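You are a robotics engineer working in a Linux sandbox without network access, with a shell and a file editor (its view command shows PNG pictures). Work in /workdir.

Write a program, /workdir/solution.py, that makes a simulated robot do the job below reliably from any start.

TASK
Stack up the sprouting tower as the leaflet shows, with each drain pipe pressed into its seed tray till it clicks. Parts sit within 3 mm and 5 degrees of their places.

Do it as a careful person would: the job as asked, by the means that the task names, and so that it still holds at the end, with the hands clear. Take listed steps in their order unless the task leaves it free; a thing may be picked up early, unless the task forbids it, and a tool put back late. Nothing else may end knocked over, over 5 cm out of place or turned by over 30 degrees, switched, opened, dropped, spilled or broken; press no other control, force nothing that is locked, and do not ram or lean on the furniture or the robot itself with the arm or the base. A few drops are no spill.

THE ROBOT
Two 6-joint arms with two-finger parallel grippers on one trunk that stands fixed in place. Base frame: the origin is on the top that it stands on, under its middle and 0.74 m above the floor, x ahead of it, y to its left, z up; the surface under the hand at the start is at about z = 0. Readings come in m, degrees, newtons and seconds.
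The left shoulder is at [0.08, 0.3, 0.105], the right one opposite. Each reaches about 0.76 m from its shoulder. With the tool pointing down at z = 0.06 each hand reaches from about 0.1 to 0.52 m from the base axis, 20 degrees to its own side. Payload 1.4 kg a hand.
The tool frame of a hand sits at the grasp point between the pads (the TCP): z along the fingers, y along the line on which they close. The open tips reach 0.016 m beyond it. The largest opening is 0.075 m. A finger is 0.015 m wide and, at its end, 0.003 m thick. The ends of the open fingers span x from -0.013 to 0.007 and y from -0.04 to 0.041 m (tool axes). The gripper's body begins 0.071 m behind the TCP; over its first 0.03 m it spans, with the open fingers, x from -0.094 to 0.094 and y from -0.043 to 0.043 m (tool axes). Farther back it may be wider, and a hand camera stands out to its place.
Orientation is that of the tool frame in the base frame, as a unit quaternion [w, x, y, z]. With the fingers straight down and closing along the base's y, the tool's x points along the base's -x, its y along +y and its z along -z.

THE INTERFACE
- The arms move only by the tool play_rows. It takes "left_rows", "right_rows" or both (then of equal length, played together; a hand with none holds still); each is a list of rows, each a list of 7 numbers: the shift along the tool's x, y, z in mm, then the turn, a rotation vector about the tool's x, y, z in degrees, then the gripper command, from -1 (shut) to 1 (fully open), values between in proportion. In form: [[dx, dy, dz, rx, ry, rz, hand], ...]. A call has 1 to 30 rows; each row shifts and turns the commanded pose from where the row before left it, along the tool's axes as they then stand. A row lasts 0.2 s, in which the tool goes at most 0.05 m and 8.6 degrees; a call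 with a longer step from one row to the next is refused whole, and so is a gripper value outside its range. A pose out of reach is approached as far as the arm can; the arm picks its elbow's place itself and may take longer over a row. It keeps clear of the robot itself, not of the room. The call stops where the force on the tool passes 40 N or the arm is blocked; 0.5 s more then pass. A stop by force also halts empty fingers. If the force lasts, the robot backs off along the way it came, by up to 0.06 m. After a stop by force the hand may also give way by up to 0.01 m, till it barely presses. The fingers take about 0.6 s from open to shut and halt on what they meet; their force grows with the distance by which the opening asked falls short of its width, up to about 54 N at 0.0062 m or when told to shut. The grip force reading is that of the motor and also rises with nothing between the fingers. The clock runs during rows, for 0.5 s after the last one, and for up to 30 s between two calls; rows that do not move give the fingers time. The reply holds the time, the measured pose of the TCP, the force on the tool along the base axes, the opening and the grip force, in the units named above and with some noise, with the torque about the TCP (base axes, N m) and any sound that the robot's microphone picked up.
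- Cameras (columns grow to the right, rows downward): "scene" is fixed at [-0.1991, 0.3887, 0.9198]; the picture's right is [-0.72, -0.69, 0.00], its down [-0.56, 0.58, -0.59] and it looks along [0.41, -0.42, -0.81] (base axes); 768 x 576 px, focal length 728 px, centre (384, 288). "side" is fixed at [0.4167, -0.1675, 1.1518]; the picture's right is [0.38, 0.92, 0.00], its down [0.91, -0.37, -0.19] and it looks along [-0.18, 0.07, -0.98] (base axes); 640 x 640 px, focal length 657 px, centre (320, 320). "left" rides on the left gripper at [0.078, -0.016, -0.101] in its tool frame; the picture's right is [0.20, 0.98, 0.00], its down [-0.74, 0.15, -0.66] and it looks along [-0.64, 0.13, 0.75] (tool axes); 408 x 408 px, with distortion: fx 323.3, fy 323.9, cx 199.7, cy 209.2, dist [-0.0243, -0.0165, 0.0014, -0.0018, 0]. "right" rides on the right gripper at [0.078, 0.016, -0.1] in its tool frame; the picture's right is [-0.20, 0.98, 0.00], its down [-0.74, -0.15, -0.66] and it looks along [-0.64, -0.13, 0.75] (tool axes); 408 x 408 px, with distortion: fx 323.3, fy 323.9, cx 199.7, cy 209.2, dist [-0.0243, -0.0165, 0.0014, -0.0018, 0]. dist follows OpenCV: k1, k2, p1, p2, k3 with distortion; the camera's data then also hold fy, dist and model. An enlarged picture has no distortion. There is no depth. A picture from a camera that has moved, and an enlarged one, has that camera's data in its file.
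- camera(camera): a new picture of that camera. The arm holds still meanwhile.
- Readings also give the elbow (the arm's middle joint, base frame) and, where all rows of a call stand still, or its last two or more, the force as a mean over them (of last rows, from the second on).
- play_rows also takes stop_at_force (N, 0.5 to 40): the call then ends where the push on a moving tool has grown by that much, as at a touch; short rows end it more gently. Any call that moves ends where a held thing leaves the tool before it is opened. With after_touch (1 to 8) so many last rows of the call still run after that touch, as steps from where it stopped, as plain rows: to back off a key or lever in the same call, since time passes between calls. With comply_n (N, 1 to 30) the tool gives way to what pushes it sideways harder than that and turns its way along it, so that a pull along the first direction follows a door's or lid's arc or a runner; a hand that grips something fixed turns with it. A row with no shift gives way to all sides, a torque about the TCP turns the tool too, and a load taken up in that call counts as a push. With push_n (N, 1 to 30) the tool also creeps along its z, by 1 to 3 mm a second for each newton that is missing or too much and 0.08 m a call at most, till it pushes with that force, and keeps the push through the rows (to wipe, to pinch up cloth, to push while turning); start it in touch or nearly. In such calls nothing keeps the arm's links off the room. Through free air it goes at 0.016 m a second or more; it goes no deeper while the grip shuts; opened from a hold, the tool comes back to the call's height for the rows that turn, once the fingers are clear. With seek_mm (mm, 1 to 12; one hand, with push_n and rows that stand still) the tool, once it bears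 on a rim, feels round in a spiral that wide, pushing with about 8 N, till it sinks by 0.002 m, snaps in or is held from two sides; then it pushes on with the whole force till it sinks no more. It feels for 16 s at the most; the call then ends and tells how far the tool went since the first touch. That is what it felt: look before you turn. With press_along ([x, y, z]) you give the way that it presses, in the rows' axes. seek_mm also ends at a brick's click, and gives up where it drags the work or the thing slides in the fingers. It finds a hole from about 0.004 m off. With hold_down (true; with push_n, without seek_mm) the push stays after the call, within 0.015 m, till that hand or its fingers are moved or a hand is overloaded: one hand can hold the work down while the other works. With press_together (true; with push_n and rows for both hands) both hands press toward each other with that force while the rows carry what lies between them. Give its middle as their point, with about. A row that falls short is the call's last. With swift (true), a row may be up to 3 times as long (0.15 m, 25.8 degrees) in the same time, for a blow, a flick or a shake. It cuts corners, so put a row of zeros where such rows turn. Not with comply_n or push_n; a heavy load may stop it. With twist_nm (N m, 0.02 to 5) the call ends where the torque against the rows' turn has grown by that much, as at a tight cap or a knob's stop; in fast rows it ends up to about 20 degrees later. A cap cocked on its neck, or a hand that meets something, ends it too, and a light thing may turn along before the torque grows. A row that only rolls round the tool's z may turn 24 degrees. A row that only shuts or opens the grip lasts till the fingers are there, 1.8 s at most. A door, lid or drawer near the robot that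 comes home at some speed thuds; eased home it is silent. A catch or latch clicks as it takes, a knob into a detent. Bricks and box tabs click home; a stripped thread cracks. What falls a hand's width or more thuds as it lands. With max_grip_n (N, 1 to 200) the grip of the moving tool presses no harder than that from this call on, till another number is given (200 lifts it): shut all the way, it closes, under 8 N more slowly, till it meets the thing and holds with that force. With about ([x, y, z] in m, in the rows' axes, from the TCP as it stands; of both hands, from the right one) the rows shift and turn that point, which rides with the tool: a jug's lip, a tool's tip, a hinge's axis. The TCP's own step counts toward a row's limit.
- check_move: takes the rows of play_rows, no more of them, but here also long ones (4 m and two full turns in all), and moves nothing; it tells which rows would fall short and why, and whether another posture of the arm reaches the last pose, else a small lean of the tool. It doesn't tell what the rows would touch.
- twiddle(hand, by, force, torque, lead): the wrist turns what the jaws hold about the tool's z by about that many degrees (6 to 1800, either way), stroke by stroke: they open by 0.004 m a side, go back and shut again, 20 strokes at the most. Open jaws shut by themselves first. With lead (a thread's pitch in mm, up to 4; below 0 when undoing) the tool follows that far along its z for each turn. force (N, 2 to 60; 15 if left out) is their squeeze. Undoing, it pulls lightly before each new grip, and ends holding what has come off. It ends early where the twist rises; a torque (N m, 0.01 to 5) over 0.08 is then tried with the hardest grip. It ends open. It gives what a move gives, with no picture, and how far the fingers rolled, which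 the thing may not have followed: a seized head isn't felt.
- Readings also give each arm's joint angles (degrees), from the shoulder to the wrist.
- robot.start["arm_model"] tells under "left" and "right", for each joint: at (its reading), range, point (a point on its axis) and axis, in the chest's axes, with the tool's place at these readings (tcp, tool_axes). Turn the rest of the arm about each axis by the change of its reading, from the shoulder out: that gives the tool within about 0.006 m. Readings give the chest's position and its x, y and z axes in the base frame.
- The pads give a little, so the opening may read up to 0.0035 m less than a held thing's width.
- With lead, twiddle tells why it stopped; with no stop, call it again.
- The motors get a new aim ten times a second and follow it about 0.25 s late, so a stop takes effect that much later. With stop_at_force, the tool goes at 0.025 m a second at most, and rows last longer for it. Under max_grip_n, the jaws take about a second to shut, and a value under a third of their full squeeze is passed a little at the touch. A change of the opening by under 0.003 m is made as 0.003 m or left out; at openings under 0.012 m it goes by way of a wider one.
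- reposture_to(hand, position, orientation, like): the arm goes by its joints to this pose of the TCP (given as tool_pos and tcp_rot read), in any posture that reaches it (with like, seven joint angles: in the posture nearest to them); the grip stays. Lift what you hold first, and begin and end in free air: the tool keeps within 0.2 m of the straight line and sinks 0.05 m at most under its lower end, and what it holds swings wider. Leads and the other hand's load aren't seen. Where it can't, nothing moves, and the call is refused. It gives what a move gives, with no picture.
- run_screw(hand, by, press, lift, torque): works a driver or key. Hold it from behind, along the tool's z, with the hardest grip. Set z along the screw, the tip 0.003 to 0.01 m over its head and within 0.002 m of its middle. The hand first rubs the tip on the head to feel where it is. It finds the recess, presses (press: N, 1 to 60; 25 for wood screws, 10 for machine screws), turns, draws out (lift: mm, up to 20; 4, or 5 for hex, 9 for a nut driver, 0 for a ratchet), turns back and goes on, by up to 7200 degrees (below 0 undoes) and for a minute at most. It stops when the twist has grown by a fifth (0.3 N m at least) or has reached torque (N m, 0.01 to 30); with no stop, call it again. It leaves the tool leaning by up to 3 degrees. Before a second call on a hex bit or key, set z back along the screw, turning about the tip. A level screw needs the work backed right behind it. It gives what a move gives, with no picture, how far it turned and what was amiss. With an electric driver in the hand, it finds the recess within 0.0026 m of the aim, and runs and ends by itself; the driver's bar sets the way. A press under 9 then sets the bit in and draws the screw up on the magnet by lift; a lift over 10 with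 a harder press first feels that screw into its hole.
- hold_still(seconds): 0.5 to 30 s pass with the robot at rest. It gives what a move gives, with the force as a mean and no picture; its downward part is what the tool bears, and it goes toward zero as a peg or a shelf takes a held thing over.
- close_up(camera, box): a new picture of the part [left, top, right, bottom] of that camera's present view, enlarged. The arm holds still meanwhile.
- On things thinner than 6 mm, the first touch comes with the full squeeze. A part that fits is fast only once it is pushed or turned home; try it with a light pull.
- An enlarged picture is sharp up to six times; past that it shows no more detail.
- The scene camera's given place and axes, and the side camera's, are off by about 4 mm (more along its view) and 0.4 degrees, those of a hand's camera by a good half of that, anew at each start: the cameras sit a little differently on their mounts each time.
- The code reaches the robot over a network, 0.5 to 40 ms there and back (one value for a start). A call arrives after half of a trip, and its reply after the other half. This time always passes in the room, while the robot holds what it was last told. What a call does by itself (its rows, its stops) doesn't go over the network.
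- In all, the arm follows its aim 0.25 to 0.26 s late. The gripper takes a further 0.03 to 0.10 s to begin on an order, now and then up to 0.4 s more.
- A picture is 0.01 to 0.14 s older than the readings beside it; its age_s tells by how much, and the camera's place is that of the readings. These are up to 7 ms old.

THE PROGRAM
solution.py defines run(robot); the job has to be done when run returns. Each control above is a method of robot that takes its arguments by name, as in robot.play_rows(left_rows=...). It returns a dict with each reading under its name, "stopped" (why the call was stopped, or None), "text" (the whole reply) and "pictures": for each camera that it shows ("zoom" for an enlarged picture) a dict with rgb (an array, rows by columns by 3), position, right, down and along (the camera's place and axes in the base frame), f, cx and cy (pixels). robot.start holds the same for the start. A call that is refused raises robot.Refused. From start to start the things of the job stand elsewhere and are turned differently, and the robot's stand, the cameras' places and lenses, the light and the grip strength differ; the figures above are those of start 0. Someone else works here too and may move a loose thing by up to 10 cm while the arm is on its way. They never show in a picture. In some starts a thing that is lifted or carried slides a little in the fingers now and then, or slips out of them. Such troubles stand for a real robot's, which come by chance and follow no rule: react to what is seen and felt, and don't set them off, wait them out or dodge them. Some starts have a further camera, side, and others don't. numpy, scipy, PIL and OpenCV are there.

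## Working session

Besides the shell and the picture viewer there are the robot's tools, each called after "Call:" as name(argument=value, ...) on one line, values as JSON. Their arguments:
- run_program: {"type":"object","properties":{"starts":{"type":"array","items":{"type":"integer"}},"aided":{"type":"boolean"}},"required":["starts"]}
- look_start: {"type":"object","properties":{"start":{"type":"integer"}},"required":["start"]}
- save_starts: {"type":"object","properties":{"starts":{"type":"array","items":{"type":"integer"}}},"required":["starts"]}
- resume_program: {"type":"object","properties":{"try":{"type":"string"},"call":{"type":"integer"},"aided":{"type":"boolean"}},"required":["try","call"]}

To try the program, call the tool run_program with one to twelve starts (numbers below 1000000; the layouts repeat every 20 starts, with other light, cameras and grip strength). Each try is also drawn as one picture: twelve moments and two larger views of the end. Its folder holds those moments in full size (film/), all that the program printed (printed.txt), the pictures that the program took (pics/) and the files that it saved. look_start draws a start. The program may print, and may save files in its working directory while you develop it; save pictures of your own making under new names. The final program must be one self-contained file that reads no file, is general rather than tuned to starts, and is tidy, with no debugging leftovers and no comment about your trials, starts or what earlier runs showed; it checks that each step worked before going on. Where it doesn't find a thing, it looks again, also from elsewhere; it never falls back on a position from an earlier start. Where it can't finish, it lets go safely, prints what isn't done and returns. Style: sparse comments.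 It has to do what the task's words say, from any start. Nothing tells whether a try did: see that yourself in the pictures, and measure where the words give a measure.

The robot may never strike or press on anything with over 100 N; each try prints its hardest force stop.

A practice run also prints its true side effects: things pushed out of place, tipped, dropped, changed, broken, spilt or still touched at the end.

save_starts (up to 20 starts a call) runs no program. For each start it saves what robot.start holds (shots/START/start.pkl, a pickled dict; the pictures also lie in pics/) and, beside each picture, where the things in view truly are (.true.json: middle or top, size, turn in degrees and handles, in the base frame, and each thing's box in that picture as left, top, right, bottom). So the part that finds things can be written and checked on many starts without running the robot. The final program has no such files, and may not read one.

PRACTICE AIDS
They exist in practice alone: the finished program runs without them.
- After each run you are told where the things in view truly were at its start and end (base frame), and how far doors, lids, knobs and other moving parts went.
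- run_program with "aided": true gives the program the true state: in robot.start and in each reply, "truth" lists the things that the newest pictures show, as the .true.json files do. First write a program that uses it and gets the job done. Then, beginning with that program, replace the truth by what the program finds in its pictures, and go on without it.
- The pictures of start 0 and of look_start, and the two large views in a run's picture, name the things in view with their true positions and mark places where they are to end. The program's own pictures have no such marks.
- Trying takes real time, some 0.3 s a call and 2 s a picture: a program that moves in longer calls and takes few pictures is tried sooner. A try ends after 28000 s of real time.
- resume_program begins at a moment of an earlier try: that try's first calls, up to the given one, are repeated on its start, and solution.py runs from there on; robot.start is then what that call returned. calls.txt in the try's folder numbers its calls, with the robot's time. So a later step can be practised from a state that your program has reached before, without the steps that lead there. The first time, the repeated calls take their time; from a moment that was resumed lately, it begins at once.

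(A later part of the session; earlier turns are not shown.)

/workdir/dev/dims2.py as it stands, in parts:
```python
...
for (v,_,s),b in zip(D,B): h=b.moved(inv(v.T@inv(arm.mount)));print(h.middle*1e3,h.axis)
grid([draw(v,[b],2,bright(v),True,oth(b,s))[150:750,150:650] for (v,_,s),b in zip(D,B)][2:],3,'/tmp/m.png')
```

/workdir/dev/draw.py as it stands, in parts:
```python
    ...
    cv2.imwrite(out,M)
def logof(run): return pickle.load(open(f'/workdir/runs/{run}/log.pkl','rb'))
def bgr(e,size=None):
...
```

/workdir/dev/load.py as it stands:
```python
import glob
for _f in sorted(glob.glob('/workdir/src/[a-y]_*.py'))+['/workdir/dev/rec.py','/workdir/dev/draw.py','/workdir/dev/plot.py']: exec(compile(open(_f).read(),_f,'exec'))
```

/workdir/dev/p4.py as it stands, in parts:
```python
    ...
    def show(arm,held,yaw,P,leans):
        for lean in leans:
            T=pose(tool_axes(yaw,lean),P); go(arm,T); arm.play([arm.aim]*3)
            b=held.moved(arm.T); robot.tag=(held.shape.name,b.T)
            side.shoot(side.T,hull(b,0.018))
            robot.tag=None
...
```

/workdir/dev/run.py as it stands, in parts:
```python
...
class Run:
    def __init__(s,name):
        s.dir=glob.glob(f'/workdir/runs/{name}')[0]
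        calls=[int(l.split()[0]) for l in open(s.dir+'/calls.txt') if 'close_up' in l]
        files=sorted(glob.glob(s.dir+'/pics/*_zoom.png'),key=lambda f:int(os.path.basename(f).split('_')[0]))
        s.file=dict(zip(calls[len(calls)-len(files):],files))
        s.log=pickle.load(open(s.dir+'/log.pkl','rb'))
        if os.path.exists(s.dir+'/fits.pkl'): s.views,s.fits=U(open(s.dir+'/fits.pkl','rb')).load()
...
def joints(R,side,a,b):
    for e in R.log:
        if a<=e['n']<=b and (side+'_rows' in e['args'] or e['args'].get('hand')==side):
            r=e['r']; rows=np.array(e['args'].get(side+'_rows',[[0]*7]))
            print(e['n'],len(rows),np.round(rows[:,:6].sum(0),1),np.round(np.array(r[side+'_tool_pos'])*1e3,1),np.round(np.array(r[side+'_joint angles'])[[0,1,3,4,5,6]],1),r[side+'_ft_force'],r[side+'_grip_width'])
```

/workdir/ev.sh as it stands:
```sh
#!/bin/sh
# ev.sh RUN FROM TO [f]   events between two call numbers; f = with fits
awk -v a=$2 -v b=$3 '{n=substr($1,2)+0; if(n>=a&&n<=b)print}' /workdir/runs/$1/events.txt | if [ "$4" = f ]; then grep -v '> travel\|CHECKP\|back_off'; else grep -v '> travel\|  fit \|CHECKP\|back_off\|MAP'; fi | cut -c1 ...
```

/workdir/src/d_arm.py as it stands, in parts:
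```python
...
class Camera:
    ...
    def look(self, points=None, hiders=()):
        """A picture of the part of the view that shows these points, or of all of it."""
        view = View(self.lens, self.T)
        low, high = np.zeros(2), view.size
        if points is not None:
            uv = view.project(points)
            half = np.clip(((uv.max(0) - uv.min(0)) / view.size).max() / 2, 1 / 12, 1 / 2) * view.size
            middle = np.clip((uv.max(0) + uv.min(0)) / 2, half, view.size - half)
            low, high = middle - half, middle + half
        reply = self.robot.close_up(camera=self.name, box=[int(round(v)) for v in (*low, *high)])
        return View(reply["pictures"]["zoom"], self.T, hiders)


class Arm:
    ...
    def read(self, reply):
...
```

```bash
cd /workdir && ./ev.sh 011_start26 176 189 f | cut -c1-110 | tail -12; ./ev.sh 011_start22 255 410 | grep -v "survey\|> choose" | cut -c1-110; ls runs/011_start22/fit | awk '$1>"0270"&&$1<"0350"' | tr '\n' ' '
```

```text
[185 194s]      fit check_load bell 0.73 n148 d0.35 moved [ 0.2  0.3 -0.3] 0.6
[185 194s]      fit sight_seat tray 0.50 n226 d0.41 moved [ 3.  -4.  -0.8] 1.0
[185 194s]      fit sight_seat tray 0.61 n495 d0.40 moved [ 0.3 -0.1 -0.4] 0.7
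[185 194s]      fit sight_seat hub 0.22 n322 d0.45 moved [-0.2  0.2  0. ] 0.0
[185 194s]    look 45.2 149.5 1.2
[188 199s]      fit check_load bell 0.39 n146 d0.55 moved [0.5 0.2 1.4] 0.9
[188 199s]      fit check_load bell 0.40 n146 d0.63 moved [-0.4 -0.7  2.2] 1.1
[188 199s]      fit check_load bell 0.41 n147 d0.53 moved [-0.1 -0.1  0.1] 0.5
[188 199s]      fit check_load bell 0.40 n146 d0.64 moved [-0.6 -0.8  2.3] 1.1
[188 199s]      fit check_load bell 0.42 n147 d0.53 moved [-0.1 -0.   0. ] 0.5
[188 199s] the bell can't be seen in the fingers; trying again
[189 201s] > survey (basin) <function Job.add.<l
[255 278s]    look 11.4 55.5 0.4
[262 282s]    look 11.5 55.0 0.2
[269 287s]    look 11.4 54.7 0.0
[276 292s]    look 11.7 54.2 0.2
[283 297s]    look 11.7 52.3 2.3
[286 302s]    look 12.5 42.0 0.9
[289 306s]    look 11.3 42.1 0.8
[292 310s]    look 10.6 42.7 0.6
[292 310s] the tray did not go down to its seat; trying again
[295 313s] > place left
[298 323s] > post right left
[304 333s]    look 24.9 143.1 4.7
[307 335s]    look 25.1 143.2 4.8
[315 340s]    look 25.2 143.5 5.0
[322 345s]    look 25.2 143.7 4.9
[329 350s]    look 25.3 143.9 4.8
[336 354s]    look 25.7 144.0 4.8
[343 359s]    look 26.1 144.2 4.8
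[347 366s] the tower is not where it was; trying again
[350 367s] > place left
[353 378s] > post right left
[359 389s]    look 23.4 58.3 4.4
[362 392s]    look 5.0 48.4 3.7
[370 399s]    look 8.2 40.3 4.0
[377 404s]    look 7.7 40.2 3.7
[384 409s]    look 7.2 40.9 4.0
[391 414s]    look 7.1 41.1 4.0
[398 418s]    look 6.2 41.7 4.2
[401 423s]    look 7.7 39.8 0.7
[404 427s]    look 7.1 39.7 0.5
[407 430s]    look 1.7 41.6 6.5
[407 430s] the tray did not go down to its seat; trying again
[410 433s] > place left
0275_tray.jpg 0276_tray.jpg 0282_tray.jpg 0283_tray.jpg 0285_tray.jpg 0286_tray.jpg 0288_tray.jpg 0289_tray.jpg 0291_tray.jpg 0292_tray.jpg 0302_tray.jpg 0303_tray.jpg 0304_tray.jpg 0306_tray.jpg 0307_tray.jpg 0314_tray.jpg 0315_tray.jpg 0321_tray.jpg 0322_tray.jpg 0328_tray.jpg 0329_tray.jpg 0335_tray.jpg 0336_tray.jpg 0342_tray.jpg 0343_tray.jpg 0346_tray.jpg 0347_tray.jpg 
```

```bash
cd /workdir && cat > show.py <<'EOF'
import sys,glob,cv2,numpy as np,os
# show.py COLS SIZE run:n[,n..] ...   fit overlays (or the plain picture) of those calls
cols,size=int(sys.argv[1]),int(sys.argv[2]);ims=[]
for a in sys.argv[3:]:
    run,ns=a.split(':');d=glob.glob(f'/workdir/runs/{run}')[0]
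    calls=[int(l.split()[0]) for l in open(d+'/calls.txt') if 'close_up' in l]
    files=sorted(glob.glob(d+'/pics/*_zoom.png'),key=lambda f:int(os.path.basename(f).split('_')[0]))
    F=dict(zip(calls[len(calls)-len(files):],files))
    for n in ns.split(','):
        k=int(''.join(c for c in n if c.isdigit()));w=''.join(c for c in n if c.isalpha())
        fs=[] if w=='raw' else sorted(glob.glob(f'{d}/fit/{k:04d}_{w}*.jpg'))
        im=cv2.imread(fs[0] if fs else F[k])
        if not fs: cv2.putText(im,str(k),(4,14),0,0.5,(0,255,255),1)
        ims.append(cv2.resize(im,(size,size),interpolation=cv2.INTER_AREA if im.shape[0]>size else cv2.INTER_CUBIC))
while len(ims)%cols: ims.append(ims[0]*0)
cv2.imwrite('/tmp/m.png',np.vstack([np.hstack(ims[i:i+cols]) for i in range(0,len(ims),cols)]))
EOF
python3 show.py 4 400 011_start26:188,197 011_start20:417,423
```

```text
(no output)
```

View /tmp/m.png

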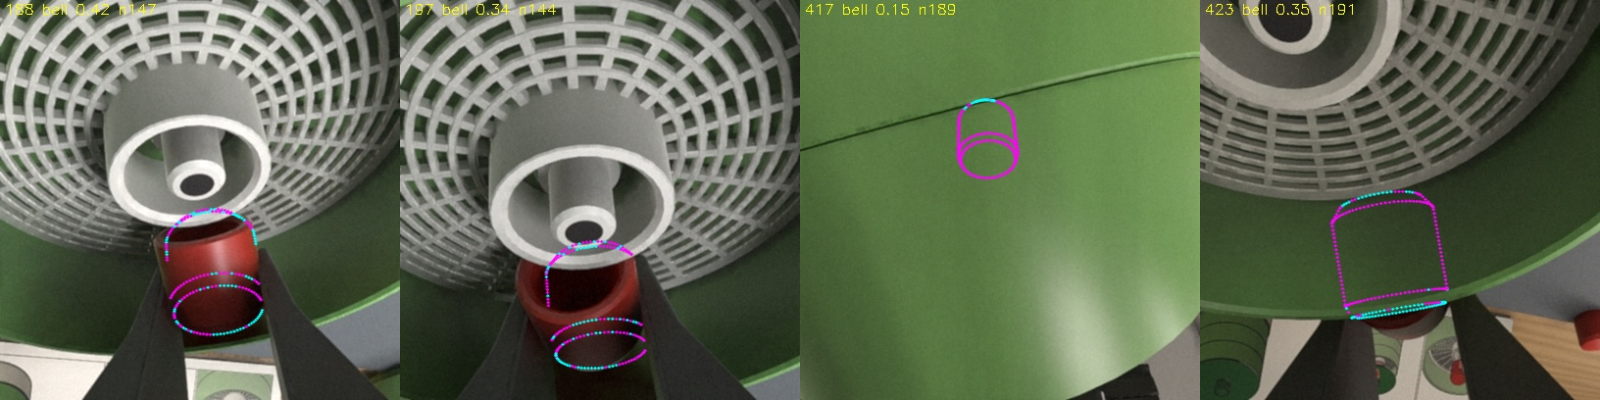

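```bash
cd /workdir && W=330 ./ev.sh 011_start26 130 185 f | grep -v "close_in\|check_load\|survey\|> choose"| sed 's/MAP (.*) TOWER/TOWER/' | cut -c1-150; W=400 ./ev.sh 011_start22 215 255 f | grep -v "close_in\|check_load\|survey\|> choose" | sed 's/MAP (.*) TOWER/TOWER/' | cut -c1-150
```

```text
[132 144s]      fit inspect tray 0.74 n273 d0.22 moved [ 1.  -1.3  0.5] 0.4
[132 144s]      fit inspect tray 0.74 n273 d0.21 moved [-0. -0.  0.] 0.0
[133 144s]      fit inspect pipe 0.71 n429 d0.48 moved [-0.2 -0.3  0.4] 0.3
[133 144s]    inspect pipe 0.71 0.4 0.4 0.3
[133 144s] MAP (tray@[0.489 0.217 0.033]/6,34 lid@[ 0.275 -0.351  0.024]/0,58 mesh@[ 0.429 -0.311  0.017]/0,-45 mesh@[ 0.468 -0.467  0.017]/0,-46 mesh
[135 144s] < choose (mesh@[ 0.429 -0.311  0.017]/0,-45 right hold2) cpu 0.2
[138 150s] > sight right mesh@[ 0.437 -0.306  0.017]/0,-45
[139 150s]      fit sight mesh 0.85 n186 d0.37 moved [-0.  -0.  -1.7] 1.8
[139 150s] < sight mesh@[ 0.437 -0.306  0.016]/1,97 cpu 0.4
[152 162s] > place right
[154 166s]      fit sight_seat tray 0.56 n143 d0.91 moved [-0.5  2.1  1.6] 0.8
[154 166s]      fit sight_seat tray 0.69 n143 d0.61 moved [-0.  -0.   0.3] 0.0
[154 166s]    look 3.2 61.1 1.1
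[156 167s]      fit sight_seat tray 0.67 n151 d0.56 moved [ 0.6 -0.2 -0.3] 0.3
[156 167s]      fit sight_seat tray 0.67 n151 d0.52 moved [ 0. -0. -0.] 0.0
[156 167s]    look 0.3 46.4 0.6
[158 168s]      fit sight_seat tray 0.68 n158 d0.47 moved [0.  0.1 0.6] 0.1
[158 168s]      fit sight_seat tray 0.68 n158 d0.44 moved [-0.  0.  0.] 0.0
[158 168s]    look 0.3 41.0 0.2
[160 172s]      fit sight_seat tray 0.68 n249 d0.16 moved [-0.5 -0.  -0.8] 0.6
[160 172s]      fit sight_seat tray 0.67 n249 d0.16 moved [-0.  0. -0.] 0.0
[160 172s]    look 1.7 0.0 0.3
[163 176s]      fit inspect tray 0.68 n285 d0.21 moved [ 0.8 -1.1  0.7] 0.2
[163 176s]      fit inspect tray 0.68 n285 d0.21 moved [-0. -0.  0.] 0.0
[163 176s]      fit inspect mesh 0.83 n156 d0.42 moved [ 1.3 -1.  -0.7] 0.5
[163 176s]    inspect mesh 0.83 1.7 -0.8 0.5
[163 176s] MAP (tray@[0.489 0.217 0.033]/6,34 lid@[ 0.275 -0.351  0.024]/0,58 mesh@[ 0.468 -0.467  0.017]/0,-46 mesh@[ 0.268 -0.52   0.017]/9,-90 bell
[165 176s] < choose (bell@[ 0.253 -0.007  0.021]/1,113 right hold2) cpu 0.2
[168 180s] > sight right bell@[0.26  0.002 0.021]/1,113
[170 180s]      fit sight bell 0.82 n182 d0.35 moved [1.9 3.  1.1] 1.4
[170 180s]      fit sight bell 0.86 n182 d0.33 moved [-0. -0.  0.] 0.0
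[170 180s]      fit sight bell 0.86 n182 d0.33 moved [-0. -0.  0.] 0.0
[170 180s] < sight bell@[0.262 0.001 0.023]/1,179 cpu 0.6
[182 191s] > place right
[185 194s]      fit sight_seat tray 0.50 n226 d0.41 moved [ 3.  -4.  -0.8] 1.0
[185 194s]      fit sight_seat tray 0.61 n495 d0.40 moved [ 0.3 -0.1 -0.4] 0.7
[185 194s]      fit sight_seat hub 0.22 n322 d0.45 moved [-0.2  0.2  0. ] 0.0
[185 194s]    look 45.2 149.5 1.2
[216 226s]      fit inspect tray 0.78 n236 d0.24 moved [-1.2 -3.2  0.4] 0.2
[216 226s]      fit inspect tray 0.78 n236 d0.23 moved [-0. -0.  0.] 0.0
[217 226s]      fit inspect bell 0.75 n258 d0.50 moved [-1.  -0.7 -0.7] 0.7
[217 226s]    inspect bell 0.75 1.0 -0.7 0.7
[217 226s] TOWER (basin@[ 0.267 -0.075  0.023]/0,0) 5 offsets [0.001 0.021 0.   ] [ 0.    -0.    -0.00
[219 226s] < choose (tray@[0.264 0.234 0.032]/0,-151 left hold6) cpu 0.2
[225 244s] > sight left tray@[0.264 0.251 0.032]/0,-151
[226 244s]      fit sight tray 0.72 n279 d0.51 moved [-3.5 -0.7 -4. ] 1.8
[226 244s] < sight tray@[0.261 0.25  0.028]/2,-23 cpu 0.6
[237 254s] > place left
[238 258s] > post right left
[243 269s]      fit watch tray 0.27 n308 d0.92 moved [-9.1 15.7 -0.4] 1.8
[243 269s]      fit watch tray 0.48 n287 d0.89 moved [-8.8  9.2 -2.9] 1.0
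[244 269s]      fit watch tray 0.49 n292 d0.78 moved [-0.1 -0.8  1.4] 1.0
[244 269s]      fit watch tray 0.72 n292 d0.52 moved [-0.1 -0.5  0.1] 0.1
[244 269s]      fit watch tray 0.66 n273 d0.50 moved [0.2 0.1 0.1] 0.0
[244 269s]    look 7.9 62.5 0.6
[247 271s]      fit watch tray 0.46 n288 d0.82 moved [-0.9  1.5 -1.7] 0.6
[247 271s]      fit watch tray 0.69 n288 d0.52 moved [ 0.1  0.1 -0. ] 0.1
[247 271s]      fit watch tray 0.67 n246 d0.22 moved [0.2 0.  0. ] 0.0
[247 271s]    look 10.9 52.7 0.4
[255 278s]      fit watch tray 0.45 n289 d0.79 moved [0.6 0.3 0.1] 0.2
[255 278s]      fit watch tray 0.70 n290 d0.51 moved [ 0.  -0.1 -0.1] 0.1
[255 278s]      fit watch tray 0.64 n255 d0.22 moved [0.7 0.  0.1] 0.0
[255 278s]    look 11.4 55.5 0.4
```

```bash
cd /workdir && python3 show.py 4 400 011_start22:243,244,247,255,246,303,304,359 011_start26:184,185tray 011_start21:505,813
```

```text
(no output)
```

View /tmp/m.png

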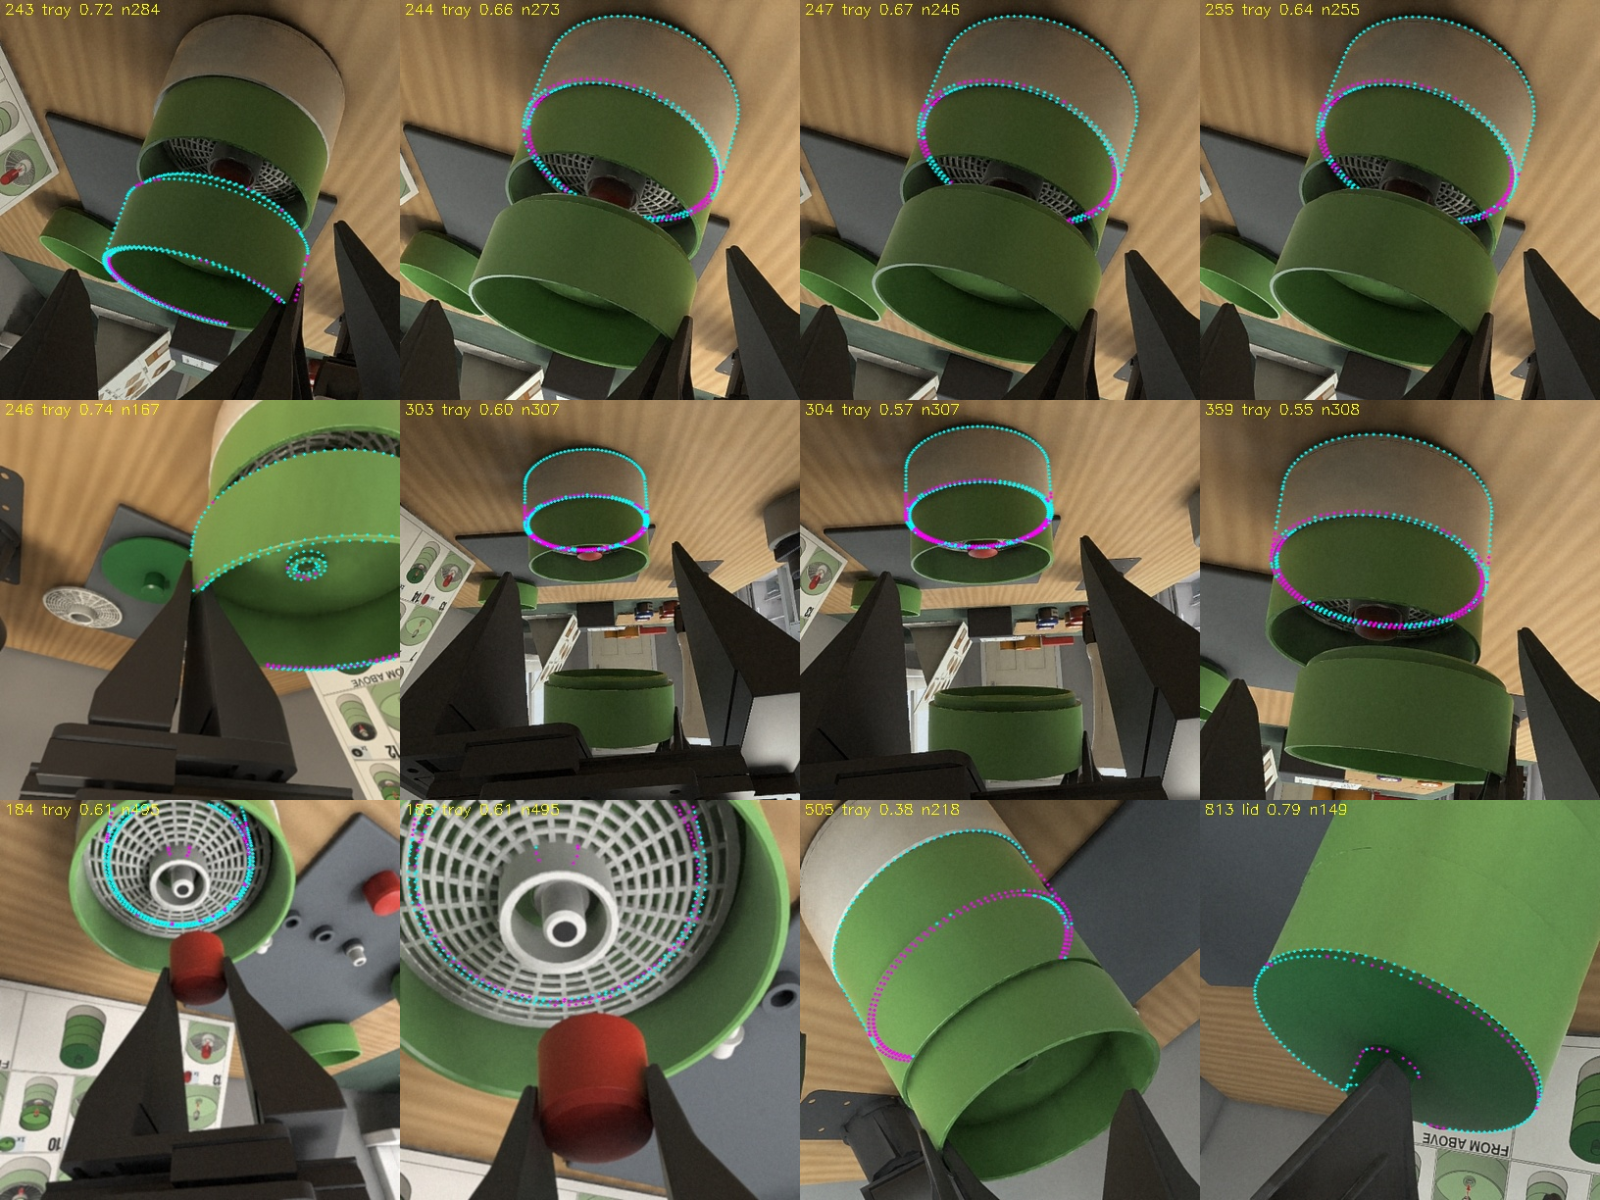

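```bash
cd /workdir && ./ev.sh 011_start21 118 175 | grep "look\|press\|trying\|SOUND" | cut -c1-70 | tr '\n' ';'; echo; ./ev.sh 011_start27 140 195 | grep "look\|press\|trying\|SOUND" | cut -c1-70| tr '\n' ';'; echo;  ./ev.sh 011_start21 655 760 | grep -v "look\|survey\|> choose" | cut -c1-130; cat > /tmp/t.py <<'EOF'
exec(open('/workdir/dev/run.py').read())
R=Run('011_start21'); joints(R,'right',128,143)
EOF
python3 /tmp/t.py; python3 show.py 4 400 011_start21:133pipe,136pipe,142pipe,671 011_start27:154pipe,157pipe,163pipe,163tray
```

```text
[125 144s]    look 1.7 68.8 1.9;[128 147s]    look 1.6 20.6 0.2;[133 150s]    look 0.4 12.1 0.3;[136 152s]    look 3.6 7.0 0.9;[139 153s]    look 3.6 7.0 1.1;[142 155s]    look 3.5 7.0 1.1;[142 155s] the pipe did not go down to its seat; trying again;[148 160s]    look 1.0 60.4 2.0;[151 162s]    look 1.2 18.9 0.4;[157 166s]    look 0.5 11.7 0.4;[160 168s]    look 0.8 1.2 0.6;[161 169s]    press 4 [-0.2 -0.2 -0.2] False;[162 170s]    press 8 [-0.7 -0.1 -0.7] False;[163 171s]    press 12 [-0.9 -0.3 -1.1] False;[164 172s] SOUND heard: snap;[164 172s]    press 16 [-0.7 -0.2 -2.3] True;
[140 161s]    look 1.7 10.4 1.0;[144 163s]    look 1.8 10.7 0.5;[148 164s]    look 2.0 11.5 1.2;[154 167s]    look 0.5 11.4 0.7;[157 169s]    look 4.3 6.9 0.3;[160 171s]    look 4.2 6.9 0.2;[163 173s]    look 4.2 6.9 0.1;[163 173s] the pipe did not go down to its seat; trying again;[169 178s]    look 3.4 62.9 1.3;[172 180s]    look 3.5 17.2 0.3;[179 184s]    look 0.7 10.9 0.7;[182 186s]    look 0.9 1.0 0.8;[183 188s]    press 4 [ 0.2 -0.5 -0.2] False;[184 189s]    press 8 [ 0.4 -0.9 -0.3] False;[185 190s]    press 12 [ 0.1 -0.9 -0.7] False;[186 191s] SOUND heard: snap;[186 191s]    press 16 [ 0.1 -1.3 -1.7] True;
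[659 715s]    inspect mesh 0.82 0.9 -0.6 0.2
[661 715s] < choose (bell@[0.211 0.085 0.015]/105,79 left hold10) cpu 0.1
[667 734s] > sight left bell@[0.198 0.091 0.015]/105,79
[671 734s] the bell has gone from its place; trying again
[700 792s] < choose (bell@[0.208 0.09  0.014]/87,172 left hold11) cpu 0.1
[703 796s] > sight left bell@[0.196 0.088 0.014]/87,172
[705 796s] < sight bell@[0.2   0.085 0.014]/87,172 cpu 0.5
[706 798s] > close_in left bell@[0.2   0.085 0.014]/87,172
[725 814s] > hand_over left
[725 814s] > meeting left right
[725 814s] < meeting ([-23.787 -42.474 135.544  49.694 -15.055  66.423] hold5 [ 0.024 -0.006  0.003]) cpu 0.3
[728 819s] no free path for the right arm; trying again
[730 819s] > hand_over left
[730 819s] > meeting left right
[730 819s] < meeting ([ -2.693 -27.565 132.023  52.717 -47.745  91.586] hold2 [0.024 0.004 0.002]) cpu 0.1
[738 837s] > close_in right bell@[0.259 0.139 0.203]/42,-125
[759 853s] < hand_over right cpu 0.6
[759 853s] > place right
129 3 [ 6.2 -2.  19.2 -0.3  2.6 -1.7] [ 282.6 -122.8   87.7] [ 38.2   1.1 111.2  55.1  88.9  -1.9] [-0.6, 1.4, 2.5] 0.0104
130 1 [ -8.3   0.7 -15.2   0.9  -3.7   0.2] [ 283.8 -121.7   90.2] [ 38.3   0.6 111.1  54.8  89.   -1.8] [2.8, 2.3, 0.3] 0.0104
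131 1 [10.6  0.4  9.8 -0.1  4.3  0.1] [ 283.  -122.2   89.9] [ 38.3   0.7 111.1  54.9  89.   -1.9] [-1.0, -1.5, -0.2] 0.0104
134 7 [ 2.  -0.6 17.  -1.  -0.6 -0.6] [ 280.5 -124.    84.2] [ 38.2   1.  112.   54.6  88.9  -1.9] [0.7, 1.8, 14.2] 0.0104
137 5 [-0.2 -0.2  0.6  0.1 -0.  -0. ] [ 280.6 -124.    84.2] [ 38.2   1.  112.1  54.6  88.9  -2. ] [1.2, 2.1, 12.6] 0.0104
140 5 [ 0.   0.  -0.  -0.1 -0.2  0. ] [ 280.6 -124.    84.2] [ 38.2   1.  112.1  54.5  88.8  -2. ] [1.7, 2.0, 14.4] 0.0104
143 11 [-18.8   1.  -88.3   0.1   0.7  -0. ] [ 279.8 -126.2  156.6] [37.9  0.6 95.9 71.5 88.6 -2.6] [-4.4, -1.8, -4.0] 0.0104
```

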